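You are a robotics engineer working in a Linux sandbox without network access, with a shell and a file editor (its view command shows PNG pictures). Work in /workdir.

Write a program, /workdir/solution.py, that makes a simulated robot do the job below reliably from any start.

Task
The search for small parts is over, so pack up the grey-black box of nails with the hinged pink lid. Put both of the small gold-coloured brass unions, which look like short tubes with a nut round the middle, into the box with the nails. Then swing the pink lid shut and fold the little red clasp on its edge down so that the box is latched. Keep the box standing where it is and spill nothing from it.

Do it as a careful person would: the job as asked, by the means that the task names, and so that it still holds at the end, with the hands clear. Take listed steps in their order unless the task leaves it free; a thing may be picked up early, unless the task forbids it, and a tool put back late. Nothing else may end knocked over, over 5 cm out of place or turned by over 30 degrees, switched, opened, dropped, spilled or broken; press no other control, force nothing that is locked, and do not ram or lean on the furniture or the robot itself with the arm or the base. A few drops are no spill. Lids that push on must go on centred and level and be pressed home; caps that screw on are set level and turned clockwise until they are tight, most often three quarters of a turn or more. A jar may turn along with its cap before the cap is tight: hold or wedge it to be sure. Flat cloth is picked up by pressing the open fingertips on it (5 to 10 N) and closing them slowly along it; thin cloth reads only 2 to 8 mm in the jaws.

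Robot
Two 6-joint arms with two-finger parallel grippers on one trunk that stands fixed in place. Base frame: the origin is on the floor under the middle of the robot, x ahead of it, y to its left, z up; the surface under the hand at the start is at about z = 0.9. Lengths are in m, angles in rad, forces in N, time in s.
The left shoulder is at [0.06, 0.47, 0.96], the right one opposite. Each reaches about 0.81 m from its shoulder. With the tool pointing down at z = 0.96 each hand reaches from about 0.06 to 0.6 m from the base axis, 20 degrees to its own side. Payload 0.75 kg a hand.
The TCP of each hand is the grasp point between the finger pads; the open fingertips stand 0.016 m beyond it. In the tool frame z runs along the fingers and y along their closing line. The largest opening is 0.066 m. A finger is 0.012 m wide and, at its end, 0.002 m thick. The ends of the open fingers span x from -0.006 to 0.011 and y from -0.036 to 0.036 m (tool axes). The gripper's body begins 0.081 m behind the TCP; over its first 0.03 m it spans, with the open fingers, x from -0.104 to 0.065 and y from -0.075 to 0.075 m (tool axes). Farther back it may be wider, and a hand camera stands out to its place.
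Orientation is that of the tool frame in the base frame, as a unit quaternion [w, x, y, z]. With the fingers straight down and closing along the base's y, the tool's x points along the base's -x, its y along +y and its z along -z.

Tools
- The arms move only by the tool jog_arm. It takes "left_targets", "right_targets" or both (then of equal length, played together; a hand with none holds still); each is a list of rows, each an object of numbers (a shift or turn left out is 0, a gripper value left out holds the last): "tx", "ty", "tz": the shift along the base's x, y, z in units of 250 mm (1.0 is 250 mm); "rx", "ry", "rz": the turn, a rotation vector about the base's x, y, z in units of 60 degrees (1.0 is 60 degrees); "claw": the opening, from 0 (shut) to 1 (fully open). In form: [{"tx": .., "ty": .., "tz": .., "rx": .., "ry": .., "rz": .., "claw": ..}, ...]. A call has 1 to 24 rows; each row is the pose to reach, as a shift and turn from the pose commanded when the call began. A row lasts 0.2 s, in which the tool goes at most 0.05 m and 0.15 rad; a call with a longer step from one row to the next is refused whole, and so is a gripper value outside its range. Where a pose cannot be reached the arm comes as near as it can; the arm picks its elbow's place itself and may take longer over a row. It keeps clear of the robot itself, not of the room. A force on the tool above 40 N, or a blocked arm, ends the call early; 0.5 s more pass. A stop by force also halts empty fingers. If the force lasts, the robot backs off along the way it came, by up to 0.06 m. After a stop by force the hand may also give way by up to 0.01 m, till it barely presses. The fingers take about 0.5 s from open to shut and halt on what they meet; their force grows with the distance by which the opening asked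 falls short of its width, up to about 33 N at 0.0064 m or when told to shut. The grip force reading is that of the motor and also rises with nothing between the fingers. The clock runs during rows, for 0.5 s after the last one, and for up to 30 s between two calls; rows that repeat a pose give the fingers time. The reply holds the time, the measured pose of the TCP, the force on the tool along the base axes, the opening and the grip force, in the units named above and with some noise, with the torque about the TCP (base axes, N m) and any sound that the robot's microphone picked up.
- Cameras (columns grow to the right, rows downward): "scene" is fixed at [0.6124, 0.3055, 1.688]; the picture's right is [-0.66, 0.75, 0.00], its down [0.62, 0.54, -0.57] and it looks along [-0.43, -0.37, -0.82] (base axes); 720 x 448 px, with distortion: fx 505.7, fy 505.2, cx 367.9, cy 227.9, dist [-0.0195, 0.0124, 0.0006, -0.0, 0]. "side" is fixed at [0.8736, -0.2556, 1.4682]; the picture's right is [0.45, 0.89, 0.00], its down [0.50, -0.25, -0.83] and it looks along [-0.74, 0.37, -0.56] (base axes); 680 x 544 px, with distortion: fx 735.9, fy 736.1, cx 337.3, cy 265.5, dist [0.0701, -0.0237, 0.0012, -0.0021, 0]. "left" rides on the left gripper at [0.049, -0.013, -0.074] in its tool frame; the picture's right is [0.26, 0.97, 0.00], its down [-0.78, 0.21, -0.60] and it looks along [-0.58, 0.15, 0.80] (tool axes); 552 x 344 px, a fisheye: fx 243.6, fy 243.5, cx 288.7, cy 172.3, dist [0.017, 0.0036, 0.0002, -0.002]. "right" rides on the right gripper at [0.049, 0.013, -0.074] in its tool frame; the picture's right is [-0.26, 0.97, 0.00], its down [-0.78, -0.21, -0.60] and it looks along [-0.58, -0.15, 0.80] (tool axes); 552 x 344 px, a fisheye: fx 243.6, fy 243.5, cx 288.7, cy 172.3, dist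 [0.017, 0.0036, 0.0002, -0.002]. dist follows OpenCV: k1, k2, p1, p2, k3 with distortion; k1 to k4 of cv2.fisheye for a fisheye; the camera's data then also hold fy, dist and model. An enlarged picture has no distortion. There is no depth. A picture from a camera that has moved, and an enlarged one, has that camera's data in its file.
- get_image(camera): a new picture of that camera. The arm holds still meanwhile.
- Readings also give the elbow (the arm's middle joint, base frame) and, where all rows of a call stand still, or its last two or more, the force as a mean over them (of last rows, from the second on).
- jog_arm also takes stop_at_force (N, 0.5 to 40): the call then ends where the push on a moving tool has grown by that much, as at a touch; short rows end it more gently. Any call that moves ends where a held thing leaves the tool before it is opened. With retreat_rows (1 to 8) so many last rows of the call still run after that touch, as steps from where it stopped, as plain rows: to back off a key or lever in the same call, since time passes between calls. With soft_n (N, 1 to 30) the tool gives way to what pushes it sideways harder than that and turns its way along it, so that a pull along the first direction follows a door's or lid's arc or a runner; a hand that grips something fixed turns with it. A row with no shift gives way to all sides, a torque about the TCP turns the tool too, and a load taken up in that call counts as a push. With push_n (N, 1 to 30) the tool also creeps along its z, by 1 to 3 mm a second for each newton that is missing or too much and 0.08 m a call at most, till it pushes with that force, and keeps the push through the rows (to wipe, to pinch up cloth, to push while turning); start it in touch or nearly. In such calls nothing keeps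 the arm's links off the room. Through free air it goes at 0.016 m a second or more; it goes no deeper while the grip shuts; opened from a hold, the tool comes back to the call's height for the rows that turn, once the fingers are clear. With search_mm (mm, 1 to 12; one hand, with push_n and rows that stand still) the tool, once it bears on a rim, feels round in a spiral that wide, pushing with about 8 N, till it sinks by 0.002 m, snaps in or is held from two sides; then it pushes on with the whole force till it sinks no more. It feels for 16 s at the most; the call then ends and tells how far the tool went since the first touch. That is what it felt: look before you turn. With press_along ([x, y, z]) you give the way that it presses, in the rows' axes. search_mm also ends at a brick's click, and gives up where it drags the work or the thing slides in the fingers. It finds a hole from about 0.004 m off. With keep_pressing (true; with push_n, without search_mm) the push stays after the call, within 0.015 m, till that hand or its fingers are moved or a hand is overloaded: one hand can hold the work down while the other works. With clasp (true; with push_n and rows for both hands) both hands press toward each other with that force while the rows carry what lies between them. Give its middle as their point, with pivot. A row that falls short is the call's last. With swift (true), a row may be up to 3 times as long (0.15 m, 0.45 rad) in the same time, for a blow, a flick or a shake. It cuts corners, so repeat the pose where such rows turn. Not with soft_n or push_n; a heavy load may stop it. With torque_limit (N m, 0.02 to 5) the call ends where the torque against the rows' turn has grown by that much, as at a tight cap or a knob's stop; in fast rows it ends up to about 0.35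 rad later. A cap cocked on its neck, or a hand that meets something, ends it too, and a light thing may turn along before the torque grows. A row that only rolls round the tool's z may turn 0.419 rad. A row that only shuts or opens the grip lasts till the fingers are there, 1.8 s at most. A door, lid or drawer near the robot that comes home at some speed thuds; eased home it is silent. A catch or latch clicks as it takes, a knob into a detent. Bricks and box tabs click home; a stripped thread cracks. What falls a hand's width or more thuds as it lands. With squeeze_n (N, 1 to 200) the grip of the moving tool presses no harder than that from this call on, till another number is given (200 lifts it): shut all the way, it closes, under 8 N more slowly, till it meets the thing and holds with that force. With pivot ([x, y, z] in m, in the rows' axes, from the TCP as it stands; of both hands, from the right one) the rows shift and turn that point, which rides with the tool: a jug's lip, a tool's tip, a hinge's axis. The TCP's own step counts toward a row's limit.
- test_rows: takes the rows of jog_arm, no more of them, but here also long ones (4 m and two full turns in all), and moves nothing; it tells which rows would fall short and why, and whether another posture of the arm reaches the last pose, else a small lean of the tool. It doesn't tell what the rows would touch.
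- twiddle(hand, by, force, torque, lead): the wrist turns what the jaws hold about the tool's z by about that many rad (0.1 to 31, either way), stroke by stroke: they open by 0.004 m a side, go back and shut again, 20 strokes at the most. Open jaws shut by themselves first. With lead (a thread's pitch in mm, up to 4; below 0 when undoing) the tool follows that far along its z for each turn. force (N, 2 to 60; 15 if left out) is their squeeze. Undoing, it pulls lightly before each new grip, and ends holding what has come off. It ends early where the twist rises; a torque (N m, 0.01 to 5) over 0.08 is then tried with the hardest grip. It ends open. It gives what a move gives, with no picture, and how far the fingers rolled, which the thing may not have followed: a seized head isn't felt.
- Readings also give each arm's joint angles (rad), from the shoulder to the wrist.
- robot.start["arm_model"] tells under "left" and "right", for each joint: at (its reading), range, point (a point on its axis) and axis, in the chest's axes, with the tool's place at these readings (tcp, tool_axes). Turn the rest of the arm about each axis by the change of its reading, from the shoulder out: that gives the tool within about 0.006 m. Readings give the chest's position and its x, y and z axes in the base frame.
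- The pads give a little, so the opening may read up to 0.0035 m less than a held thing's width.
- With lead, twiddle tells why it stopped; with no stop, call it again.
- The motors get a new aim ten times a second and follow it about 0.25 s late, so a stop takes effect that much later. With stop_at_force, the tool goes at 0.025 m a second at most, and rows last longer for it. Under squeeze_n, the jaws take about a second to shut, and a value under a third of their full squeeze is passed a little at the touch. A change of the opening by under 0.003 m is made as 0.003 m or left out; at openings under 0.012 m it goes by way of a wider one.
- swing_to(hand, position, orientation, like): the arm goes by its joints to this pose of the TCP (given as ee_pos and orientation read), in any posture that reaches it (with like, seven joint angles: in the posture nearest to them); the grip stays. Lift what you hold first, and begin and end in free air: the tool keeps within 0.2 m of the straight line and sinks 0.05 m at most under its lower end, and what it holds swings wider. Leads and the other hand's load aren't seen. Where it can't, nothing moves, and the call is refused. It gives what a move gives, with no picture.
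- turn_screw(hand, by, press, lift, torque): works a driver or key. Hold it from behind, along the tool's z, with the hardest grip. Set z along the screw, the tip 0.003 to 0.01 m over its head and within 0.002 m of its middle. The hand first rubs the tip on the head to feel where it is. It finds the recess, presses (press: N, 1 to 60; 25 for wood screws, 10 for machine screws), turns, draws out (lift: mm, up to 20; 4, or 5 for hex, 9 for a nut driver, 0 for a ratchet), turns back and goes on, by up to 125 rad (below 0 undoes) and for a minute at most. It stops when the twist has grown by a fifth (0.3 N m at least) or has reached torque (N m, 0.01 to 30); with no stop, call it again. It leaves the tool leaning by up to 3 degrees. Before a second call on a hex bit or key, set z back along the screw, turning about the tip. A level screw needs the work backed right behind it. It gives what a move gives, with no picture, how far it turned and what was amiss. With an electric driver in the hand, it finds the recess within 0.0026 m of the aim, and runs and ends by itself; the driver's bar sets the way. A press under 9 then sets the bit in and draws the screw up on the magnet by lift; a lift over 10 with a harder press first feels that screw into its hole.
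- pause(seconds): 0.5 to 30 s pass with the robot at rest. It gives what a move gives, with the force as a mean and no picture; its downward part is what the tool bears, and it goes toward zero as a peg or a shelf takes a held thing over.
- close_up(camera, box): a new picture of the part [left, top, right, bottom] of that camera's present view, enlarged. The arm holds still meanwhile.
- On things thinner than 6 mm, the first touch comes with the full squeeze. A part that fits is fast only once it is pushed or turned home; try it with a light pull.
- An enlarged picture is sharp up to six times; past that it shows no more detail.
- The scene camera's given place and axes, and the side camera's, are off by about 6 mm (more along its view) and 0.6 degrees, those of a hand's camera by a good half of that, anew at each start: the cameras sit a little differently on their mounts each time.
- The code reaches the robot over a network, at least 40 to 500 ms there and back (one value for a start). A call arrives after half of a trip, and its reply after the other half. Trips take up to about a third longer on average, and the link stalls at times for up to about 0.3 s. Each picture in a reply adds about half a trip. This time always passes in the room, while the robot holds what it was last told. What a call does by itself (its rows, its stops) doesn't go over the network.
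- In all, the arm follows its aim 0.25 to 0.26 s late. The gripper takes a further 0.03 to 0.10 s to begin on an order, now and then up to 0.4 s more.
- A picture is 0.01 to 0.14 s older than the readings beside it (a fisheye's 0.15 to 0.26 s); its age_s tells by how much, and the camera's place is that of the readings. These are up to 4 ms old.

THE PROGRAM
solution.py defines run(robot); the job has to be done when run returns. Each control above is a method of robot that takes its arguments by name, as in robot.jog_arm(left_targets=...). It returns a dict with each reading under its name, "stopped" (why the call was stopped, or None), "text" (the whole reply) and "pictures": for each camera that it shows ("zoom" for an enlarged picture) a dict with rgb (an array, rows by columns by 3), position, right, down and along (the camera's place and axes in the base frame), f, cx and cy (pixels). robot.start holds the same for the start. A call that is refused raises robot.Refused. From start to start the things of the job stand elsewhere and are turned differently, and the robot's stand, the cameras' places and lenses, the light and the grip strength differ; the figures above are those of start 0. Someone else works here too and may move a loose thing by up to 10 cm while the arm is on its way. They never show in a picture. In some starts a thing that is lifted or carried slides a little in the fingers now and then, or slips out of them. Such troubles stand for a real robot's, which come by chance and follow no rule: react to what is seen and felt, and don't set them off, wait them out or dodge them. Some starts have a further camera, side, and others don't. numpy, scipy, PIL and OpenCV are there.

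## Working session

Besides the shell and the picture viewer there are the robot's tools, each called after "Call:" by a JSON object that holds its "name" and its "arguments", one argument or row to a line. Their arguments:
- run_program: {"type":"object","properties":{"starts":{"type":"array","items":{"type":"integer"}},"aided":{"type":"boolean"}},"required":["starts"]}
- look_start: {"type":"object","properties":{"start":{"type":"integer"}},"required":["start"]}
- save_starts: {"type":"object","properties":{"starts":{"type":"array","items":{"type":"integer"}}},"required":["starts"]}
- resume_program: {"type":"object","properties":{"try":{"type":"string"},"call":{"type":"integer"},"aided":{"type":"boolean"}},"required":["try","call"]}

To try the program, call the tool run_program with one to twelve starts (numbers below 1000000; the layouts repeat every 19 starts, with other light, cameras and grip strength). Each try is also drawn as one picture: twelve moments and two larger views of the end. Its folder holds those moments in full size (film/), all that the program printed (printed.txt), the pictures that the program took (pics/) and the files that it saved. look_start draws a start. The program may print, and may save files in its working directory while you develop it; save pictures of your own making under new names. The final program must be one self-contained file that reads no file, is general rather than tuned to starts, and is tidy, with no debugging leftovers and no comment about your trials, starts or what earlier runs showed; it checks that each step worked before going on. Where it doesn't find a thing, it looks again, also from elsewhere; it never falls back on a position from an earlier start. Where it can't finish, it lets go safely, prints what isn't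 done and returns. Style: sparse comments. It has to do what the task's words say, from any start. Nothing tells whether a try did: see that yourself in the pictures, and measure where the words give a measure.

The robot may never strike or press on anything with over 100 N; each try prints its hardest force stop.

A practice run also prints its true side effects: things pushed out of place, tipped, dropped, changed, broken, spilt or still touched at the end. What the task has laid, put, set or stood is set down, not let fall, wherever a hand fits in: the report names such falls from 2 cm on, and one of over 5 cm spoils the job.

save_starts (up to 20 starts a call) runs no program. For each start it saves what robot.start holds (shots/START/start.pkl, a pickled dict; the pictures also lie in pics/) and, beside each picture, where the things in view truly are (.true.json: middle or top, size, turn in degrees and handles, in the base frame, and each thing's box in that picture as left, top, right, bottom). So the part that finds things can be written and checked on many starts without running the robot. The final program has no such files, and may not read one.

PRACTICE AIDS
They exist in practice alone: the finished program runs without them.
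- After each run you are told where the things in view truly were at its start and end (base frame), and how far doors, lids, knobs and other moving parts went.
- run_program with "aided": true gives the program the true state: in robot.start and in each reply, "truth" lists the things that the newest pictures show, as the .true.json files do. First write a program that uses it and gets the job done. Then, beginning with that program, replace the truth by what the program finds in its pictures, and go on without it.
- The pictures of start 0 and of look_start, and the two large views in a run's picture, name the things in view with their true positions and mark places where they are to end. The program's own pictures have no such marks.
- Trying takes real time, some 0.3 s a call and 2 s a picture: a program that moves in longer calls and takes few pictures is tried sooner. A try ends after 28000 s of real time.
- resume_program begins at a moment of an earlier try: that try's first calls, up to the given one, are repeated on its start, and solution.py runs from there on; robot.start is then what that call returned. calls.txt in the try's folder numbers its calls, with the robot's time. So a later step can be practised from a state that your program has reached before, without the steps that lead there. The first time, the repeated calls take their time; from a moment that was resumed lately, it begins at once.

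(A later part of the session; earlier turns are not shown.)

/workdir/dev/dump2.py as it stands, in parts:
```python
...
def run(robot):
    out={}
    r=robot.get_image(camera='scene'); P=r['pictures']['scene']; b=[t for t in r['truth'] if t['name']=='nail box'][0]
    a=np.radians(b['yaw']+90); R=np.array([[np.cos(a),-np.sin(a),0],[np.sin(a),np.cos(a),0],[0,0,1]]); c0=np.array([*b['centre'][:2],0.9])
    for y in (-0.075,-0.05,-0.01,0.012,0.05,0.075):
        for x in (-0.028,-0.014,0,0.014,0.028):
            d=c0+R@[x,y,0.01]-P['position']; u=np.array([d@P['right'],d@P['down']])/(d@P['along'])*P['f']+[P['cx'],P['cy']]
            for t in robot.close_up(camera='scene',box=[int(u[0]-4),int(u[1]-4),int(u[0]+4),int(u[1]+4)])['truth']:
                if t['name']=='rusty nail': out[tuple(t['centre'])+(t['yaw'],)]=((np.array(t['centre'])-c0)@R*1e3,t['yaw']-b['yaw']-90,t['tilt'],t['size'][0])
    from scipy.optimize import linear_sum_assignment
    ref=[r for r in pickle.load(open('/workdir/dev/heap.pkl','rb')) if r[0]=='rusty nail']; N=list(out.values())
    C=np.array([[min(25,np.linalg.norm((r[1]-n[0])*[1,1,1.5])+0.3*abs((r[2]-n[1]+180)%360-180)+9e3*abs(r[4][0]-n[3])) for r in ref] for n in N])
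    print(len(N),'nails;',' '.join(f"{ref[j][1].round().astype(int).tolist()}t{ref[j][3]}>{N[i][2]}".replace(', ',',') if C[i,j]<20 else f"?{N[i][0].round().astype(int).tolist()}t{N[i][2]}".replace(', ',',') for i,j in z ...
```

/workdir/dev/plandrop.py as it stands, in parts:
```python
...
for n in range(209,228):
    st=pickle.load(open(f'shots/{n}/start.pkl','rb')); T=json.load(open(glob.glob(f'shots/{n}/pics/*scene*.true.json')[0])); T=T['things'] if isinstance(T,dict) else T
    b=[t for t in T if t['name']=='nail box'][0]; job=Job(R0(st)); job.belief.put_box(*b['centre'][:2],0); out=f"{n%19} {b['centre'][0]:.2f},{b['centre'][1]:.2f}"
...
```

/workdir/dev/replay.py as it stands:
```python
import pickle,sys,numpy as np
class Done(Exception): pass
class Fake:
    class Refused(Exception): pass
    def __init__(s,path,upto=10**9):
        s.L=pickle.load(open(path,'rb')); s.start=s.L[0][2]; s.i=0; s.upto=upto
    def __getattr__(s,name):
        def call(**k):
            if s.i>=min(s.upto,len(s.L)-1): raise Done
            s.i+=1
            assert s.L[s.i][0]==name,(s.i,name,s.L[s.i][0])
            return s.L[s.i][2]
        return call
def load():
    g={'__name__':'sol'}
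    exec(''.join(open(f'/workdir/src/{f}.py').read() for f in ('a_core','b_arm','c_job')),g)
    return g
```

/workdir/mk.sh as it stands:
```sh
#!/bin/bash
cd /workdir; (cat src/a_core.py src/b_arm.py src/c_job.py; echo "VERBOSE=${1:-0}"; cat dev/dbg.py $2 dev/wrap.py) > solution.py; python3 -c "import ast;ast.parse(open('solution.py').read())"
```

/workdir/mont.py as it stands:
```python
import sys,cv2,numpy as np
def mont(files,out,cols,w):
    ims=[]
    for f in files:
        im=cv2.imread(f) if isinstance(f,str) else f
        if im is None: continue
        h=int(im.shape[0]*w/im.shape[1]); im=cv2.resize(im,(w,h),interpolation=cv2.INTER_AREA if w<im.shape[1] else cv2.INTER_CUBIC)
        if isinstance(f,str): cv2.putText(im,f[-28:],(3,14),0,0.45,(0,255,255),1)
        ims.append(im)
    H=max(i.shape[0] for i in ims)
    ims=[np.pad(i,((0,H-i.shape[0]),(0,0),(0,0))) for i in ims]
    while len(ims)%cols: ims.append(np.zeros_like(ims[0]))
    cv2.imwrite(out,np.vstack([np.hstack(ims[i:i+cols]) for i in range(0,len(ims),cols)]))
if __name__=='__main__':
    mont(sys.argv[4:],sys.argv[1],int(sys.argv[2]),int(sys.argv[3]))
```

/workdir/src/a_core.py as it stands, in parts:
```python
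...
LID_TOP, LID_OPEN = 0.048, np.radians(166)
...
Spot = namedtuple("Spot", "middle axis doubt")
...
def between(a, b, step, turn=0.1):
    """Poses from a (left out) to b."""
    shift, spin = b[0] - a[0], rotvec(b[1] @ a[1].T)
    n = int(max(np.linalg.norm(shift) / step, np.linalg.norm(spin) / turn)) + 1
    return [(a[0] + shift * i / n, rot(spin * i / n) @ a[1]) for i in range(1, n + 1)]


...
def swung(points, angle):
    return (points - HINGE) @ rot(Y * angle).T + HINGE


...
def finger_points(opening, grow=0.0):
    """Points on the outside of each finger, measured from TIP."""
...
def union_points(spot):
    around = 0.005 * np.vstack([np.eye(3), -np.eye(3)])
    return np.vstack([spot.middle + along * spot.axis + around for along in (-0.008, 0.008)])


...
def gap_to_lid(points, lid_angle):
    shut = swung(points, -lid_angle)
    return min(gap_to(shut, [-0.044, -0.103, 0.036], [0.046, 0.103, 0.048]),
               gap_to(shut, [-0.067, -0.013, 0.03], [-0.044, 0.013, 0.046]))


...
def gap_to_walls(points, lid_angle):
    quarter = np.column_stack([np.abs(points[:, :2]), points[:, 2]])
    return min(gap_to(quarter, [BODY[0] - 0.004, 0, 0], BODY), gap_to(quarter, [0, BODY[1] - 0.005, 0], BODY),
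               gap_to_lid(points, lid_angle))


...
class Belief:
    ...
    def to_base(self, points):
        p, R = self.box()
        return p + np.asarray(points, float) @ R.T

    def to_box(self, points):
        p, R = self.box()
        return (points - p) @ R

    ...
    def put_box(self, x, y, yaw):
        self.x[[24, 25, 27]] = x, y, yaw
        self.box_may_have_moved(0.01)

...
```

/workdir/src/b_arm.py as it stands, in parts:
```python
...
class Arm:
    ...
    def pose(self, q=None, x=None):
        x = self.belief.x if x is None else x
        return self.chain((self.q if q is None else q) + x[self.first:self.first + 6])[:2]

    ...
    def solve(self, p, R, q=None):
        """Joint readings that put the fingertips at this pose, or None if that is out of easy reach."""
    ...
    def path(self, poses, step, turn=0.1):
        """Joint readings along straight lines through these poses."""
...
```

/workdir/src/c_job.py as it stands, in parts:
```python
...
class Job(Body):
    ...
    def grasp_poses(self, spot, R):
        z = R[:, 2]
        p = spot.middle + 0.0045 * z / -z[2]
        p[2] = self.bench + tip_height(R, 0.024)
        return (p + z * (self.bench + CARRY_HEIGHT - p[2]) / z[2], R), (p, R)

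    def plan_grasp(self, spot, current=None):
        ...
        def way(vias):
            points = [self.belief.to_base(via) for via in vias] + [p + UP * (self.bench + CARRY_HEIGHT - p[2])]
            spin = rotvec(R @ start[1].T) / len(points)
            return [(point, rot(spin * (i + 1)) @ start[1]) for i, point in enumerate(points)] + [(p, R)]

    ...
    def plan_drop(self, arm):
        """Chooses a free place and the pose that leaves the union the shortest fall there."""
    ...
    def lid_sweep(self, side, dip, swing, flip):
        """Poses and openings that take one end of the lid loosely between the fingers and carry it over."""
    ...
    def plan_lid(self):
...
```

View /workdir/v/a.png

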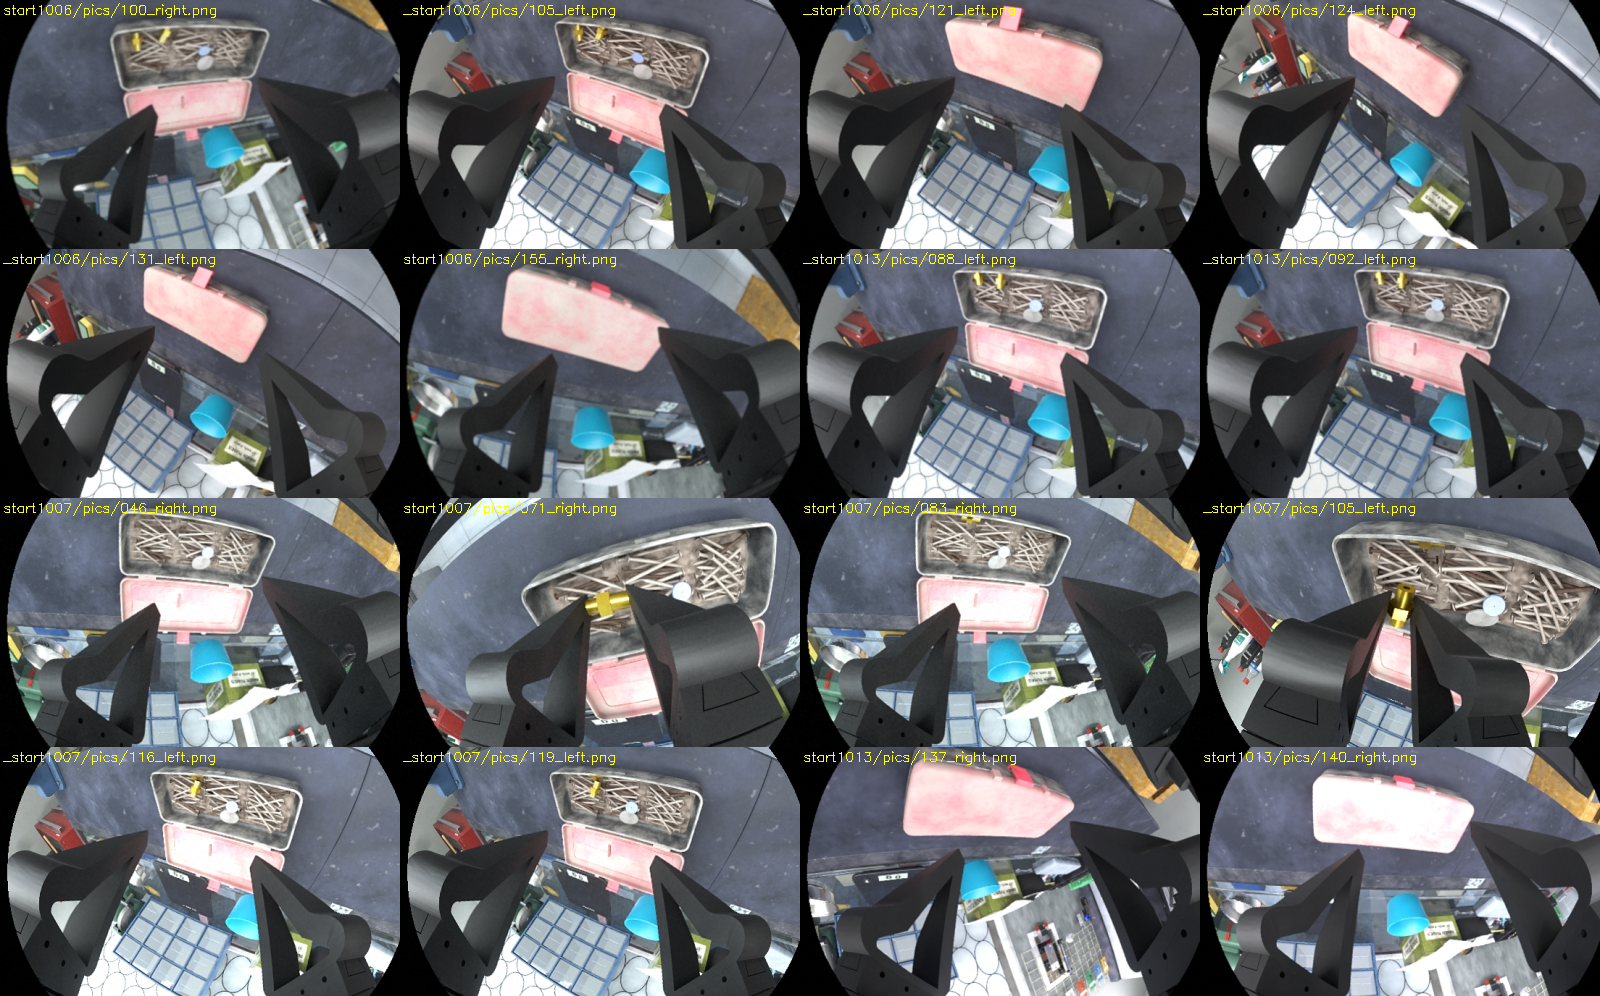

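```bash
cd /workdir && ./mk.sh 0 && cat dev/tr.py
```

```text
import sys; sys.path.insert(0,'dev')
from replay import *
import io,contextlib
RUN,a,b=sys.argv[1],int(sys.argv[2]),int(sys.argv[3])
g={'__name__':'sol'}; src=open(f'runs/{RUN}/solution.py').read(); exec(src[:src.index('VERBOSE=')],g)
r=Fake(f'runs/{RUN}/log.pkl',b); B=g['Body']; old=B.take; out=[]
f=lambda v:str((np.asarray(v)*1e3).round().astype(int).tolist()).replace(' ','')
def take(s,reply):
    x=old(s,reply)
    if r.i>=a:
        k=r.L[r.i][1]; arm=s.arms['left_targets' not in k]; p,R=arm.pose()
        U=[t for t in reply.get('truth',[]) if 'union' in t['name']]; u=min(U,key=lambda t:np.linalg.norm(t['centre']-p),default=None)
        out.append(f"{r.i} {arm.side[0]} {f(s.belief.to_box(p))} t{np.degrees(np.arccos(-R[2,2])):.0f} w{arm.opening*1e3:.1f} Fz{arm.force[2]:.0f} "+(f"U{f(s.belief.to_box(np.array(u['centre'])))} y{u['yaw']:.0f} tool{f((u['centre']-p)@R)}" if u else '')+(f" load{f(s.load.mean(0))}" if s.load is not None else ''))
    return x
B.take=take
try:
    with contextlib.redirect_stdout(io.StringIO()): g['run'](r)
except Done: pass
print('\n'.join(out))
```

Call:
{"name": "run_program", "arguments": {
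  "starts": [1006],
  "aided": true
}}

```text
start 1006: the program ran to its end; ended at 215 s after 114 calls; force stops 0; side effects: none; picture: runs/058_start1006/film.png
truly, at the start (base frame, m): brass union middle [0.543, 0.136, 0.906], turned 24.0 degrees; nail box middle [0.408, -0.08, 0.917], turned -90.0 degrees; brass union middle [0.441, -0.314, 0.906], turned -34.0 degrees; nail box lid middle [0.504, -0.08, 0.935], turned to 166.0 degrees (shut 0.0, open 166.0); nail box clasp middle [0.557, -0.08, 0.953], turned to 60.0 degrees (shut 0.0, open 60.0); rusty nail middle [0.389, -0.016, 0.914], turned -65.0 degrees; rusty nail middle [0.393, -0.025, 0.917], turned -128.0 degrees; rusty nail middle [0.378, -0.018, 0.906], turned -88.0 degrees; rusty nail middle [0.388, -0.02, 0.909], turned -124.0 degrees; rusty nail middle [0.409, -0.017, 0.916], turned 45.0 degrees; rusty nail middle [0.389, -0.02, 0.906], turned 93.0 degrees; rusty nail middle [0.402, -0.021, 0.913], turned 120.0 degrees; rusty nail middle [0.399, -0.021, 0.91], turned 67.0 degrees; rusty nail middle [0.382, -0.143, 0.906], turned -87.0 degrees; rusty nail middle [0.398, -0.023, 0.906], turned -85.0 degrees; rusty nail middle [0.393, -0.146, 0.91], turned -120.0 degrees
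truly, at the end (base frame, m): brass union middle [0.394, -0.117, 0.914], turned -21.0 degrees; nail box middle [0.413, -0.081, 0.917], turned -91.0 degrees; brass union middle [0.386, -0.152, 0.915], turned 5.0 degrees; nail box lid middle [0.414, -0.081, 0.946], turned to -0.0 degrees (shut 0.0, open 166.0); nail box clasp middle [0.367, -0.08, 0.933], turned to -0.0 degrees (shut 0.0, open 60.0); vice jaw middle [0.284, -0.7, 0.97], slid to 0.0 (shut 0.0, open 0.08); rusty nail middle [0.385, -0.144, 0.906], turned -88.0 degrees; rusty nail middle [0.397, -0.146, 0.909], turned -120.0 degrees; rusty nail middle [0.395, -0.144, 0.906], turned 90.0 degrees; rusty nail middle [0.411, -0.147, 0.912], turned 114.0 degrees; vice screw bar middle [0.21, -0.7, 0.946], turned to 0.0 degrees (shut 0.0, open 200.0); rusty nail middle [0.428, -0.146, 0.912], turned 96.0 degrees; rusty nail middle [0.418, -0.143, 0.912], turned -70.0 degrees; rusty nail middle [0.409, -0.137, 0.909], turned 68.0 degrees; rusty nail middle [0.414, -0.142, 0.909], turned -106.0 degrees; rusty nail middle [0.401, -0.136, 0.906], turned -83.0 degrees
truly, parts that move: nail box lid turns from 0 (shut) to 166 (open) degrees: 166 at the start, -0 to 166 on the way, -0 at the end; nail box clasp turns from 0 (shut) to 60 (open) degrees: 60 at the start, -0 to 60 on the way, -0 at the end; vice jaw slides from 0 (shut) to 80 (open) mm: 0 at the start, 0 to 0 on the way, 0 at the end; vice screw bar turns from 0 (shut) to 200 (open) degrees: 0 at the start, 0 to 0 on the way, 0 at the end
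80.9 898.5] 0.2
   T 80 nion [6,34,0]; nion [-6,-34,0]; ROLL [7, 7]
   T 81 nion [6,34,0]; nion [-6,-34,0]; ROLL [7, 7]
   T 82 nion [6,34,0]; nion [-6,-34,0]; ROLL [7, 7]
   T 83 nion [6,34,0]; nion [-6,-34,0]; ROLL [7, 7]
   T 84 nion [6,34,0]; nion [-6,-34,0]; ROLL [7, 7]
   T 85 nion [6,34,0]; nion [-6,-34,0]; ROLL [7, 7]
   T 86 nion [6,33,0];  box [1,-2,0]; nion [-7,-34,0]; lid 72.4; ROLL [6]
   T 87 nion [8,34,0];  box [1,0,0]; nion [-8,-34,0]; lid 17.8
   T 88 nion [8,34,0]; nion [-8,-34,0]; lid -0.0; ROLL [7]
   >> 88 ['heard: thud']
   T 89 nion [8,34,0]; nion [-8,-34,0]
   T 90 nion [8,34,0]; nion [-8,-34,0]
   T 91 nion [8,34,0]; nion [-8,-34,0]
   T 92 nion [8,34,0]; nion [-8,-34,0]
   T 93 nion [8,34,0]; nion [-8,-34,0]
[93] look l True [(61, 68, 0.1), (109, 136, 0.9)] box [406.5 -82.5 898.6] -0.6
   T 94 nion [8,34,0]; nion [-8,-34,0]; ROLL [4, 2]
   T 95 nion [8,34,0]; nion [-8,-34,0]; disc [0,0,-2]; ROLL [49, 3]
   T 96 nion [8,34,0]; nion [-8,-34,0]
   T 97 nion [8,34,0]; nion [-8,-34,0]
[97] look r True [(65, 68, 0.2), (115, 133, 0.9)] box [406.8 -82.2 898.4] -0.8
   T 98 nion [8,34,0]; nion [-8,-34,0]
   T 99 nion [8,34,0]; nion [-8,-34,0]
   T 100 nion [8,34,0]; nion [-8,-34,0]
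   T 101 nion [9,35,0]; nion [-8,-35,0]; clasp 16.4; disc [0,0,-1]
   T 102 nion [11,36,0];  box [3,1,0]; nion [-8,-35,0]; clasp 15.6; disc [3,2,0]
   T 103 nion [8,35,0]; nion [-8,-35,0]; disc [-1,0,0]
   T 104 nion [8,35,-1];  box [0,1,0]; nion [-8,-34,1]; clasp 8.3; disc [0,1,-1]; ROLL [13, 13, 8, 5, 2]
[104] grip 7 op 0.053 grip 4.7 Fz 12.0 C [-47.7   0.6  23.1] T [-1.   0.6 48.1]
   T 105 nion [8,34,-1]; nion [-8,-34,1]
   T 106 nion [8,34,-1]; nion [-8,-35,1]; clasp -0.0
   >> 106 ['heard: click']
[106] grip 10 op 0.0493 grip 9.0 Fz 14.7 C [-44.5   0.1  24.3] T [-1.1  0.2 47.7]
   T 107 nion [8,35,-1]; nion [-8,-34,1]; ROLL [2]
[107] grip 3 op 0.0496 grip 4.8 Fz 10.3 C [-44.7   0.4  24.6] T [-1.   0.6 48.3]
   T 108 nion [8,34,-1];  box [0,-1,0]; nion [-8,-35,1]
   T 109 nion [8,35,-1]; nion [-8,-35,1]
[109] grip 200 op 0.0564 grip 0.0 Fz -2.4 C [-47.2  -0.8  26.7] T [ 2.3 -0.9 53.7]
   T 110 nion [8,35,-1]; nion [-8,-35,1]
   T 111 nion [8,35,-1]; nion [-8,-35,1]
   T 112 nion [8,35,-1]; nion [-8,-35,1]
   T 113 nion [8,35,-1]; nion [-8,-35,1]
[113] look r True [(66, 68, 0.2), (119, 132, 3.1)] box [409.4 -81.1 898.5] -0.8
[113] clasp_angle 2
   T 114 nion [8,35,-1]; nion [-8,-35,1]; ROLL [6, 4]
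Both unions are in the box, and the box is shut and latched.
```

```bash
cd /workdir && cat > solution.py <<'E'
import cv2
def run(robot):
    s=robot.start
    print([(t['name'],t['centre'],t['yaw'],t.get('now')) for t in s['truth'] if 'box' in t['name']], s['left_ee_pos'], s['left_force'], s['left_grip_width'])
    for cam in ('left','side'):
        cv2.imwrite(f'snap_{cam}.png',robot.get_image(camera=cam)['pictures'][cam]['rgb'][...,::-1])
E
grep -v "^   T" runs/058_start1006/printed.txt | sed -n 1,200p | grep "look l" | tail -4
```

```text
[67] look l True [(53, 55, 2.8)] box [406.6 -80.6 898. ] 0.3
[76] look l True [(68, 68, 0.1), (139, 151, 0.9)] box [406.9 -80.8 898.4] 0.2
[79] look l True [(68, 68, 0.1), (139, 151, 0.8)] box [407.1 -80.9 898.5] 0.2
[93] look l True [(61, 68, 0.1), (109, 136, 0.9)] box [406.5 -82.5 898.6] -0.6
```

Call:
{"name": "resume_program", "arguments": {
  "try": "057_start1006",
  "call": 90,
  "aided": true
}}

```text
start 1006: the program crashed; ended at 155 s after 0 calls; force stops 0; side effects: none; picture: runs/059_start1006/film.png
truly, at the start (base frame, m): brass union middle [0.543, 0.136, 0.906], turned 24.0 degrees; nail box middle [0.408, -0.08, 0.917], turned -90.0 degrees; brass union middle [0.441, -0.314, 0.906], turned -34.0 degrees; nail box lid middle [0.504, -0.08, 0.935], turned to 166.0 degrees (shut 0.0, open 166.0); nail box clasp middle [0.557, -0.08, 0.953], turned to 60.0 degrees (shut 0.0, open 60.0); rusty nail middle [0.389, -0.016, 0.914], turned -65.0 degrees; rusty nail middle [0.393, -0.025, 0.917], turned -128.0 degrees; rusty nail middle [0.378, -0.018, 0.906], turned -88.0 degrees; rusty nail middle [0.388, -0.02, 0.909], turned -124.0 degrees; rusty nail middle [0.409, -0.017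, 0.916], turned 45.0 degrees; rusty nail middle [0.389, -0.02, 0.906], turned 93.0 degrees; rusty nail middle [0.402, -0.021, 0.913], turned 120.0 degrees; rusty nail middle [0.399, -0.021, 0.91], turned 67.0 degrees; rusty nail middle [0.382, -0.143, 0.906], turned -87.0 degrees; rusty nail middle [0.398, -0.023, 0.906], turned -85.0 degrees; rusty nail middle [0.393, -0.146, 0.91], turned -120.0 degrees
truly, at the end (base frame, m): brass union middle [0.382, -0.124, 0.913], turned -26.0 degrees; nail box middle [0.406, -0.087, 0.917], turned -91.0 degrees; brass union middle [0.386, -0.16, 0.917], turned -1.0 degrees; nail box lid middle [0.501, -0.088, 0.935], turned to 166.0 degrees (shut 0.0, open 166.0); nail box clasp middle [0.554, -0.088, 0.953], turned to 60.0 degrees (shut 0.0, open 60.0); rusty nail middle [0.437, -0.024, 0.906], turned -91.0 degrees; rusty nail middle [0.427, -0.032, 0.91], turned -111.0 degrees; rusty nail middle [0.422, -0.027, 0.916], turned -142.0 degrees; rusty nail middle [0.425, -0.024, 0.912], turned 96.0 degrees; rusty nail middle [0.427, -0.026, 0.906], turned 95.0 degrees; rusty nail middle [0.418, -0.025, 0.906], turned -90.0 degrees; blanking disc middle [0.435, -0.063, 0.91], turned -110.0 degrees; rusty nail middle [0.417, -0.027, 0.909], turned 61.0 degrees; rusty nail middle [0.414, -0.029, 0.913], turned -77.0 degrees; rusty nail middle [0.407, -0.023, 0.916], turned 44.0 degrees; rusty nail middle [0.406, -0.028, 0.909], turned -107.0 degrees
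truly, parts that move: nail box lid turns from 0 (shut) to 166 (open) degrees: 166 at the start, 166 to 166 on the way, 166 at the end; nail box clasp turns from 0 (shut) to 60 (open) degrees: 60 at the start, 60 to 60 on the way, 60 at the end; vice jaw slides from 0 (shut) to 80 (open) mm: 0 at the start, 0 to 0 on the way, 0 at the end; vice screw bar turns from 0 (shut) to 200 (open) degrees: 0 at the start, 0 to 0 on the way, 0 at the end
Traceback (most recent call last):
  File "solution.py", line 4, in run
    print([(t['name'],t['centre'],t['yaw'],t.get('now')) for t in s['truth'] if 'box' in t['name']], s['left_ee_pos'], s['left_force'], s['left_grip_width'])
                                  ~^^^^^^^
KeyError: 'yaw'
```

```bash
cd /workdir && ls runs/059_start1006/film runs/059_start1006; cat > solution.py <<'E'
import cv2
def run(robot):
    s=robot.start
    print([(t['name'],t['centre'],t.get('now')) for t in s['truth'] if 'box' in t['name']], s['left_ee_pos'], s['left_force'], s['left_grip_width'])
    cv2.imwrite(f'snap_left.png',robot.get_image(camera='left')['pictures']['left']['rgb'][...,::-1])
    for cam in ('side','scene'):
        t=[t for t in robot.get_image(camera=cam)['truth'] if t['name']=='nail box lid'][0]
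        b=[v for k,v in t.items() if 'box' in k][0]; print(b)
        cv2.imwrite(f'snap_{cam}.png',robot.close_up(camera=cam,box=[int(b[2]-90),int(b[3]-90),int(b[2]+50),int(b[3]+20)])['pictures']['zoom']['rgb'][...,::-1])
E
```

```text
runs/059_start1006:
calls.txt
film
film.png
printed.txt
solution.py

runs/059_start1006/film:
00_0s.png
01_15s.png
02_26s.png
03_39s.png
04_51s.png
05_63s.png
06_79s.png
07_92s.png
08_105s.png
09_121s.png
10_139s.png
11_155s.png
```

Call:
{"name": "resume_program", "arguments": {
  "try": "057_start1006",
  "call": 90,
  "aided": true
}}

```text
start 1006: the program crashed; ended at 155 s after 2 calls; force stops 0; side effects: none; picture: runs/060_start1006/film.png
truly, at the start (base frame, m): brass union middle [0.543, 0.136, 0.906], turned 24.0 degrees; nail box middle [0.408, -0.08, 0.917], turned -90.0 degrees; brass union middle [0.441, -0.314, 0.906], turned -34.0 degrees; nail box lid middle [0.504, -0.08, 0.935], turned to 166.0 degrees (shut 0.0, open 166.0); nail box clasp middle [0.557, -0.08, 0.953], turned to 60.0 degrees (shut 0.0, open 60.0); rusty nail middle [0.389, -0.016, 0.914], turned -65.0 degrees; rusty nail middle [0.393, -0.025, 0.917], turned -128.0 degrees; rusty nail middle [0.378, -0.018, 0.906], turned -88.0 degrees; rusty nail middle [0.388, -0.02, 0.909], turned -124.0 degrees; rusty nail middle [0.409, -0.017, 0.916], turned 45.0 degrees; rusty nail middle [0.389, -0.02, 0.906], turned 93.0 degrees; rusty nail middle [0.402, -0.021, 0.913], turned 120.0 degrees; rusty nail middle [0.399, -0.021, 0.91], turned 67.0 degrees; rusty nail middle [0.382, -0.143, 0.906], turned -87.0 degrees; rusty nail middle [0.398, -0.023, 0.906], turned -85.0 degrees; rusty nail middle [0.393, -0.146,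 0.91], turned -120.0 degrees
truly, at the end (base frame, m): brass union middle [0.382, -0.124, 0.913], turned -26.0 degrees; nail box middle [0.406, -0.087, 0.917], turned -91.0 degrees; brass union middle [0.386, -0.16, 0.917], turned -1.0 degrees; nail box lid middle [0.501, -0.088, 0.935], turned to 166.0 degrees (shut 0.0, open 166.0); nail box clasp middle [0.554, -0.088, 0.953], turned to 60.0 degrees (shut 0.0, open 60.0); rusty nail middle [0.437, -0.024, 0.906], turned -91.0 degrees; rusty nail middle [0.427, -0.032, 0.91], turned -111.0 degrees; rusty nail middle [0.422, -0.027, 0.916], turned -142.0 degrees; rusty nail middle [0.425, -0.024, 0.912], turned 96.0 degrees; rusty nail middle [0.427, -0.026, 0.906], turned 95.0 degrees; rusty nail middle [0.418, -0.025, 0.906], turned -90.0 degrees; blanking disc middle [0.435, -0.063, 0.91], turned -110.0 degrees; rusty nail middle [0.417, -0.027, 0.909], turned 61.0 degrees; rusty nail middle [0.414, -0.029, 0.913], turned -77.0 degrees; rusty nail middle [0.407, -0.023, 0.916], turned 44.0 degrees; rusty nail middle [0.406, -0.028, 0.909], turned -107.0 degrees
truly, parts that move: nail box lid turns from 0 (shut) to 166 (open) degrees: 166 at the start, 166 to 166 on the way, 166 at the end; nail box clasp turns from 0 (shut) to 60 (open) degrees: 60 at the start, 60 to 60 on the way, 60 at the end
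[('nail box', [0.406, -0.087, 0.917], None), ('nail box lid', [0.501, -0.088, 0.935], 166.0), ('nail box clasp', [0.554, -0.088, 0.953], 60.0)] [0.5089, 0.0027, 0.9493] [-20.6, 15.1, -1.4] 0.052
Traceback (most recent call last):
  File "solution.py", line 8, in run
    b=[v for k,v in t.items() if 'box' in k][0]; print(b)
      ~~~~~~~~~~~~~~~~~~~~~~~~~~~~~~~~~~~~~~^^^
IndexError: list index out of range
```

```bash
cd /workdir && python3 - <<'E'
import cv2,numpy as np
from mont import mont
f=cv2.imread('runs/060_start1006/film.png'); print(f.shape)
a=f[600:,:640]; b=cv2.imread('runs/060_start1006/snap_left.png'); c=cv2.imread('runs/060_start1006/film/11_155s.png'); print(c.shape)
mont([b,c[200:400,250:570]],'v/a.png',2,800)
E
python3 - <<'E'
import sys; sys.path.insert(0,'/workdir/dev')
from replay import *
g=load(); globals().update(g)
np.set_printoptions(suppress=True,precision=1,linewidth=200)
import os; os.chdir('/workdir')
st=pickle.load(open('shots/209/start.pkl','rb'))
class R0:
    Refused=Exception
    start=st
job=Job(R0); job.belief.put_box(0.408,-0.08,0)
plan=job.plan_lid(); print(plan[0].side,plan[1:])
poses,op,out=job.lid_sweep(*plan[1:])
for i in (0,1,2,4):
    p,R=poses[i]
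    for pts in finger_points(op[i]):
        P=swung(job.belief.to_box(p+pts@R.T),-LID_OPEN).reshape(4,10,3)
        print(i,(P[:,0]*1e3).tolist().__repr__()[:0],P[:,0].mean(0)*1e3,P[:,3].mean(0)*1e3, 'gap',gap_to_lid(job.belief.to_box(p+pts@R.T),LID_OPEN)*1e3, 'z',(job.belief.to_box(p+pts@R.T)[:,2].min()*1e3).round(1))
E
```

```text
(1000, 1280, 3)
(400, 640, 3)
left (1, 0.75, 0.2, 1)
0  [-12.3  92.   69. ] [-15.1 104.5  60.5] gap 1.9381068019637047 z 13.3
0  [ 7.8 57.7 33.1] [ 7.5 66.  20.1] gap 1.1322593744613196 z 43.3
1  [-15.5  92.   62.9] [-18.4 104.4  54.3] gap 0.31728856257183524 z 19.9
1  [ 6.  59.  28.1] [ 5.8 67.3 15.1] gap 5.951435383649628 z 48.5
2  [-18.   92.   56.4] [-21.  104.4  47.7] gap -4.163469074198497 z 26.7
2  [ 4.8 60.2 22.9] [ 4.7 68.5  9.9] gap 11.038817761262685 z 53.7
4  [-21.   92.   42.9] [-24.1 104.2  34.1] gap -5.695066866002553 z 40.4
4  [ 4.  62.7 12. ] [ 4.2 71.1 -1. ] gap 21.75722293039979 z 64.3
```

View /workdir/v/a.png

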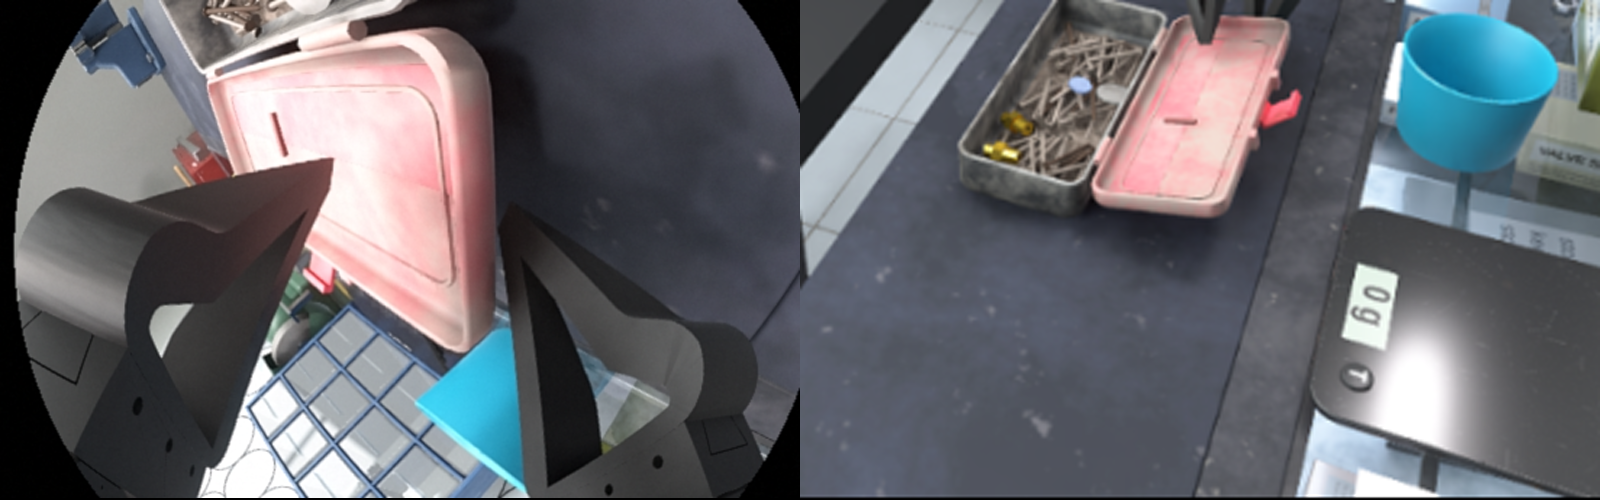

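```bash
cd /workdir && cat > solution.py <<'E'
import cv2
def run(robot):
    s=robot.start
    print([(t['name'],t['centre'],t.get('now')) for t in s['truth'] if 'box' in t['name']], s['left_ee_pos'], s['left_force'], s['left_joint angles'])
    cv2.imwrite(f'snap_left.png',robot.get_image(camera='left')['pictures']['left']['rgb'][...,::-1])
E
```

```text
(no output)
```

Call:
{"name": "resume_program", "arguments": {
  "try": "057_start1006",
  "call": 89,
  "aided": true
}}

```text
start 1006: the program ran to its end; ended at 153 s after 1 calls; force stops 0; side effects: none; picture: runs/061_start1006/film.png
truly, at the start (base frame, m): brass union middle [0.543, 0.136, 0.906], turned 24.0 degrees; nail box middle [0.408, -0.08, 0.917], turned -90.0 degrees; brass union middle [0.441, -0.314, 0.906], turned -34.0 degrees; nail box lid middle [0.504, -0.08, 0.935], turned to 166.0 degrees (shut 0.0, open 166.0); nail box clasp middle [0.557, -0.08, 0.953], turned to 60.0 degrees (shut 0.0, open 60.0); rusty nail middle [0.389, -0.016, 0.914], turned -65.0 degrees; rusty nail middle [0.393, -0.025, 0.917], turned -128.0 degrees; rusty nail middle [0.378, -0.018, 0.906], turned -88.0 degrees; rusty nail middle [0.388, -0.02, 0.909], turned -124.0 degrees; rusty nail middle [0.409, -0.017, 0.916], turned 45.0 degrees; rusty nail middle [0.389, -0.02, 0.906], turned 93.0 degrees; rusty nail middle [0.402, -0.021, 0.913], turned 120.0 degrees; rusty nail middle [0.399, -0.021, 0.91], turned 67.0 degrees; rusty nail middle [0.382, -0.143, 0.906], turned -87.0 degrees; rusty nail middle [0.398, -0.023, 0.906], turned -85.0 degrees; rusty nail middle [0.393, -0.146, 0.91], turned -120.0 degrees
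truly, at the end (base frame, m): brass union middle [0.382, -0.124, 0.913], turned -26.0 degrees; nail box middle [0.406, -0.087, 0.917], turned -91.0 degrees; brass union middle [0.386, -0.16, 0.917], turned -1.0 degrees; nail box lid middle [0.501, -0.088, 0.935], turned to 166.0 degrees (shut 0.0, open 166.0); nail box clasp middle [0.554, -0.088, 0.953], turned to 60.0 degrees (shut 0.0, open 60.0); rusty nail middle [0.437, -0.024, 0.906], turned -91.0 degrees; rusty nail middle [0.422, -0.027, 0.916], turned -142.0 degrees; rusty nail middle [0.427, -0.032, 0.91], turned -111.0 degrees; rusty nail middle [0.425, -0.024, 0.912], turned 96.0 degrees; rusty nail middle [0.427, -0.026, 0.906], turned 95.0 degrees; rusty nail middle [0.418, -0.025, 0.906], turned -90.0 degrees; rusty nail middle [0.417, -0.027, 0.909], turned 61.0 degrees; rusty nail middle [0.414, -0.029, 0.913], turned -77.0 degrees; rusty nail middle [0.407, -0.023, 0.916], turned 44.0 degrees; blanking disc middle [0.435, -0.063, 0.91], turned -110.0 degrees; rusty nail middle [0.406, -0.028, 0.909], turned -107.0 degrees
truly, parts that move: nail box lid turns from 0 (shut) to 166 (open) degrees: 166 at the start, 166 to 166 on the way, 166 at the end; nail box clasp turns from 0 (shut) to 60 (open) degrees: 60 at the start, 60 to 60 on the way, 60 at the end; vice jaw slides from 0 (shut) to 80 (open) mm: 0 at the start, 0 to 0 on the way, 0 at the end; vice screw bar turns from 0 (shut) to 200 (open) degrees: 0 at the start, 0 to 0 on the way, 0 at the end
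[('nail box', [0.406, -0.087, 0.917], None), ('nail box lid', [0.501, -0.088, 0.935], 166.0), ('nail box clasp', [0.554, -0.088, 0.953], 60.0)] [0.5089, 0.0214, 0.9495] [-19.2, 13.6, -0.6] [0.625, 0.644, 0.0, 1.208, 0.813, 0.773, -0.311]
```

```bash
cd /workdir && python3 - <<'E'
import cv2,numpy as np
from mont import mont
A='runs/057_start1006/pics/'
def pink(f):
    im=cv2.imread(A+f).astype(int); b,g,r=np.moveaxis(im,-1,0); m=((r>170)&(r-g>20)&(abs(g-b)<30)).astype(np.uint8)
    n,l,s,c=cv2.connectedComponentsWithStats(m); k=1+s[1:,4].argmax(); return s[k],c[k].round(1)
for f in ('002_scene.png','023_scene.png','071_scene.png','003_side.png','024_side.png','072_side.png'): print(f,pink(f))
mont([A+f for f in ('028_left.png','033_left.png','038_left.png','053_left.png','079_right.png','090_right.png')]+['runs/061_start1006/snap_left.png','runs/060_start1006/snap_left.png'],'v/a.png',4,400)
E
```

```text
002_scene.png (array([ 416,  229,   93,   85, 4743], dtype=int32), array([462.6, 272. ]))
023_scene.png (array([ 416,  229,   93,   85, 4718], dtype=int32), array([462.7, 272. ]))
071_scene.png (array([ 413,  231,   93,   87, 4773], dtype=int32), array([460. , 274.5]))
003_side.png (array([ 158,  305,  165,   92, 6139], dtype=int32), array([240.1, 352.2]))
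024_side.png (array([ 158,  305,  165,   92, 5764], dtype=int32), array([241., 352.]))
072_side.png (array([ 156,  301,  163,   92, 5846], dtype=int32), array([236.8, 348.7]))
```

View /workdir/v/a.png

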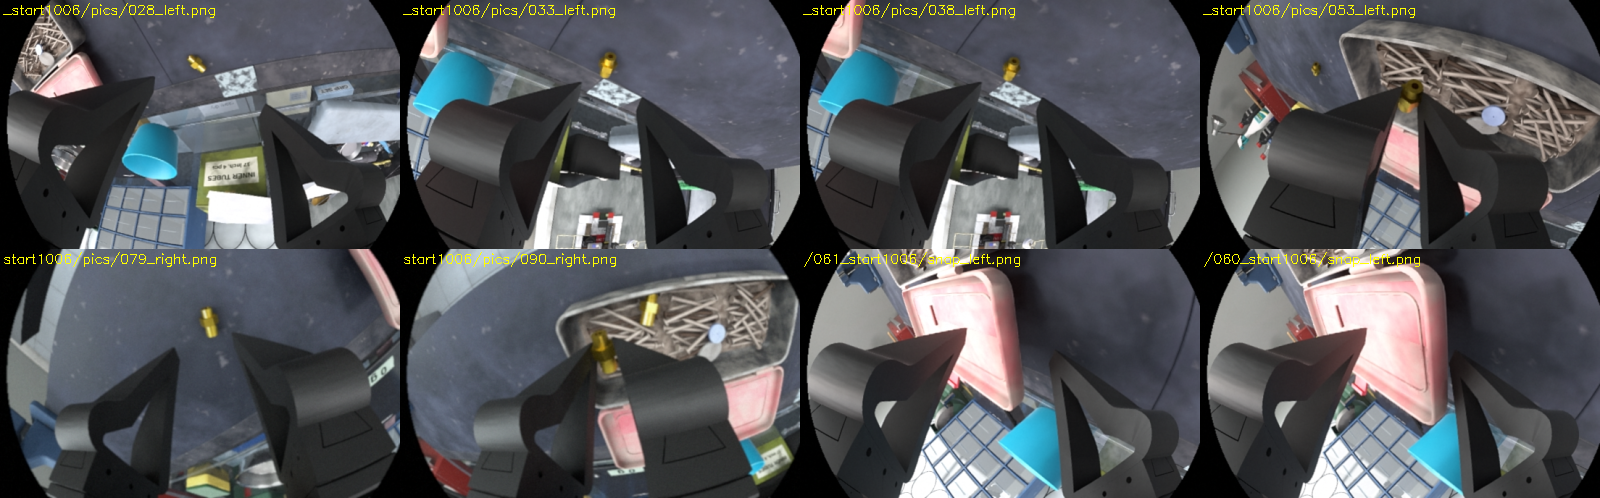

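Call:
{"name": "resume_program", "arguments": {
  "try": "057_start1006",
  "call": 46,
  "aided": true
}}

```text
start 1006: the program ran to its end; ended at 79 s after 1 calls; force stops 0; side effects: brass union is still touched; picture: runs/062_start1006/film.png
truly, at the start (base frame, m): brass union middle [0.543, 0.136, 0.906], turned 24.0 degrees; nail box middle [0.408, -0.08, 0.917], turned -90.0 degrees; brass union middle [0.441, -0.314, 0.906], turned -34.0 degrees; nail box lid middle [0.504, -0.08, 0.935], turned to 166.0 degrees (shut 0.0, open 166.0); nail box clasp middle [0.557, -0.08, 0.953], turned to 60.0 degrees (shut 0.0, open 60.0); rusty nail middle [0.389, -0.016, 0.914], turned -65.0 degrees; rusty nail middle [0.393, -0.025, 0.917], turned -128.0 degrees; rusty nail middle [0.378, -0.018, 0.906], turned -88.0 degrees; rusty nail middle [0.388, -0.02, 0.909], turned -124.0 degrees; rusty nail middle [0.409, -0.017, 0.916], turned 45.0 degrees; rusty nail middle [0.389, -0.02, 0.906], turned 93.0 degrees; rusty nail middle [0.402, -0.021, 0.913], turned 120.0 degrees; rusty nail middle [0.399, -0.021, 0.91], turned 67.0 degrees; rusty nail middle [0.382, -0.143, 0.906], turned -87.0 degrees; rusty nail middle [0.398, -0.023, 0.906], turned -85.0 degrees; rusty nail middle [0.393, -0.146, 0.91], turned -120.0 degrees
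truly, at the end (base frame, m): brass union middle [0.388, -0.119, 0.92], turned -25.0 degrees; nail box middle [0.406, -0.087, 0.917], turned -91.0 degrees; brass union middle [0.441, -0.314, 0.906], turned -34.0 degrees; nail box lid middle [0.501, -0.088, 0.935], turned to 166.0 degrees (shut 0.0, open 166.0); nail box clasp middle [0.554, -0.088, 0.953], turned to 60.0 degrees (shut 0.0, open 60.0); rusty nail middle [0.39, -0.09, 0.913], turned 101.0 degrees; rusty nail middle [0.391, -0.091, 0.909], turned 76.0 degrees; rusty nail middle [0.384, -0.136, 0.911], turned -128.0 degrees; rusty nail middle [0.377, -0.09, 0.906], turned 89.0 degrees; rusty nail middle [0.402, -0.089, 0.912], turned -84.0 degrees; rusty nail middle [0.387, -0.083, 0.91], turned 65.0 degrees; rusty nail middle [0.398, -0.089, 0.909], turned -106.0 degrees; rusty nail middle [0.398, -0.089, 0.906], turned 90.0 degrees; rusty nail middle [0.408, -0.09, 0.909], turned 76.0 degrees; rusty nail middle [0.387, -0.086, 0.906], turned -85.0 degrees; rusty nail middle [0.394, -0.143, 0.906], turned -82.0 degrees
truly, parts that move: nail box lid turns from 0 (shut) to 166 (open) degrees: 166 at the start, 166 to 166 on the way, 166 at the end; nail box clasp turns from 0 (shut) to 60 (open) degrees: 60 at the start, 60 to 60 on the way, 60 at the end; vice jaw slides from 0 (shut) to 80 (open) mm: 0 at the start, 0 to 0 on the way, 0 at the end; vice screw bar turns from 0 (shut) to 200 (open) degrees: 0 at the start, 0 to 0 on the way, 0 at the end
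[('nail box', [0.406, -0.087, 0.917], None), ('nail box lid', [0.501, -0.088, 0.935], 166.0), ('nail box clasp', [0.554, -0.088, 0.953], 60.0)] [0.3883, -0.1087, 0.9369] [7.3, -13.0, 7.7] [1.044, 0.766, 0.0, 0.923, 0.054, 0.829, 0.752]
```

Call:
{"name": "resume_program", "arguments": {
  "try": "057_start1006",
  "call": 41,
  "aided": true
}}

```text
start 1006: the program ran to its end; ended at 73 s after 1 calls; force stops 0; side effects: brass union is still touched; picture: runs/063_start1006/film.png
truly, at the start (base frame, m): brass union middle [0.543, 0.136, 0.906], turned 24.0 degrees; nail box middle [0.408, -0.08, 0.917], turned -90.0 degrees; brass union middle [0.441, -0.314, 0.906], turned -34.0 degrees; nail box lid middle [0.504, -0.08, 0.935], turned to 166.0 degrees (shut 0.0, open 166.0); nail box clasp middle [0.557, -0.08, 0.953], turned to 60.0 degrees (shut 0.0, open 60.0); rusty nail middle [0.389, -0.016, 0.914], turned -65.0 degrees; rusty nail middle [0.393, -0.025, 0.917], turned -128.0 degrees; rusty nail middle [0.378, -0.018, 0.906], turned -88.0 degrees; rusty nail middle [0.388, -0.02, 0.909], turned -124.0 degrees; rusty nail middle [0.409, -0.017, 0.916], turned 45.0 degrees; rusty nail middle [0.389, -0.02, 0.906], turned 93.0 degrees; rusty nail middle [0.402, -0.021, 0.913], turned 120.0 degrees; rusty nail middle [0.399, -0.021, 0.91], turned 67.0 degrees; rusty nail middle [0.382, -0.143, 0.906], turned -87.0 degrees; rusty nail middle [0.398, -0.023, 0.906], turned -85.0 degrees; rusty nail middle [0.393, -0.146, 0.91], turned -120.0 degrees
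truly, at the end (base frame, m): brass union middle [0.391, -0.12, 0.948], turned -24.0 degrees; nail box middle [0.406, -0.087, 0.917], turned -91.0 degrees; brass union middle [0.441, -0.314, 0.906], turned -34.0 degrees; nail box lid middle [0.501, -0.088, 0.935], turned to 166.0 degrees (shut 0.0, open 166.0); nail box clasp middle [0.554, -0.088, 0.953], turned to 60.0 degrees (shut 0.0, open 60.0); rusty nail middle [0.39, -0.09, 0.913], turned 101.0 degrees; rusty nail middle [0.385, -0.135, 0.91], turned -128.0 degrees; rusty nail middle [0.391, -0.091, 0.909], turned 76.0 degrees; rusty nail middle [0.402, -0.089, 0.912], turned -84.0 degrees; rusty nail middle [0.387, -0.083, 0.91], turned 64.0 degrees; rusty nail middle [0.398, -0.089, 0.909], turned -106.0 degrees; rusty nail middle [0.406, -0.08, 0.916], turned -120.0 degrees; rusty nail middle [0.408, -0.09, 0.909], turned 76.0 degrees; rusty nail middle [0.398, -0.089, 0.906], turned 90.0 degrees; rusty nail middle [0.377, -0.09, 0.906], turned 89.0 degrees; rusty nail middle [0.413, -0.08, 0.914], turned 115.0 degrees
truly, parts that move: nail box lid turns from 0 (shut) to 166 (open) degrees: 166 at the start, 166 to 166 on the way, 166 at the end; nail box clasp turns from 0 (shut) to 60 (open) degrees: 60 at the start, 60 to 60 on the way, 60 at the end; vice jaw slides from 0 (shut) to 80 (open) mm: 0 at the start, 0 to 0 on the way, 0 at the end; vice screw bar turns from 0 (shut) to 200 (open) degrees: 0 at the start, 0 to 0 on the way, 0 at the end
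[('nail box', [0.406, -0.087, 0.917], None), ('nail box lid', [0.501, -0.088, 0.935], 166.0), ('nail box clasp', [0.554, -0.088, 0.953], 60.0)] [0.3902, -0.1092, 0.9654] [-16.6, 27.7, -5.8] [1.038, 0.768, 0.0, 0.826, 0.059, 0.93, 0.761]
```

```bash
cd /workdir && cat > dev/plancarry.py <<'E'
import sys; sys.path.insert(0,'dev')
from replay import *
import json,glob,time
from multiprocessing import Pool
g=load(); globals().update(g)
if len(sys.argv)>1: exec(sys.argv[1],g)
class R0:
    Refused=Exception
    def __init__(s,st): s.start=st
def one(n):
    st=pickle.load(open(f'shots/{n}/start.pkl','rb')); T=json.load(open(glob.glob(f'shots/{n}/pics/*scene*.true.json')[0])); T=T['things'] if isinstance(T,dict) else T
    b=[t for t in T if t['name']=='nail box'][0]; job=Job(R0(st)); job.belief.put_box(*b['centre'][:2],0); out=f"{n%19}"
    us=sorted([t for t in T if 'union' in t['name']],key=lambda u:u["centre"][1]*(-1)**n)
    for u in us:
        a=np.radians(u['yaw']); spot=Spot(np.array([*u['centre'][:2],0.906]),np.array([np.cos(a),np.sin(a),0]),0)
        arm,R,op=job.plan_grasp(spot); hover,low=job.grasp_poses(spot,R); job.load=(union_points(spot)-low[0])@R
        arm.q=arm.solve(*hover); arm.opening=0.011 if op<0.036 else 0.022
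        t=time.time(); way=job.plan_drop(arm); t=time.time()-t
        if way is None: out+=' NONE'; continue
        p,Q=way[-1]; L=job.belief.to_box(p+job.load@Q.T); c=L.mean(0)
        pts=np.vstack([*finger_points(arm.opening),job.load]); w=[arm.pose()]+way[:-1]
        room=min(gap_to_walls(job.belief.to_box(P+pts@Q.T),LID_OPEN) for a,b in zip(w,w[1:]) for P,Q in between(a,b,0.003))
        out+=f" | {arm.side[0]} U{(c*1e3).round().astype(int).tolist()} vias{len(way)-2} z{(way[-2][0][2]-0.9)*1e3:.0f} carry{room*1e3:.0f} {t:.1f}s".replace(', ',',')
        job.inside.append(job.belief.to_base(c))
    return out
with Pool(4) as P: print('\n'.join(P.map(one,range(209,228))))
E
nproc; OMP_NUM_THREADS=1 python3 dev/plancarry.py
```

```text
2Traceback (most recent call last):
  File "/workdir/dev/plancarry.py", line 26, in <module>
    with Pool(4) as P: print('\n'.join(P.map(one,range(209,228))))
                                       ~~~~~^^^^^^^^^^^^^^^^^^^^
    return self._map_async(func, iterable, mapstar, chunksize).get()
           ~~~~~~~~~~~~~~~~~~~~~~~~~~~~~~~~~~~~~~~~~~~~~~~~~~~~~~~^^
    raise self._value
    put(task)
    ~~~^^^^^^
    self._send_bytes(_ForkingPickler.dumps(obj))
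                     ~~~~~~~~~~~~~~~~~~~~~^^^^^
    cls(buf, protocol).dump(obj)
    ~~~~~~~~~~~~~~~~~~~~~~~^^^^^
_pickle.PicklingError: Can't pickle <function one at 0x7f3165677920>: import of module 'sol' failed
```

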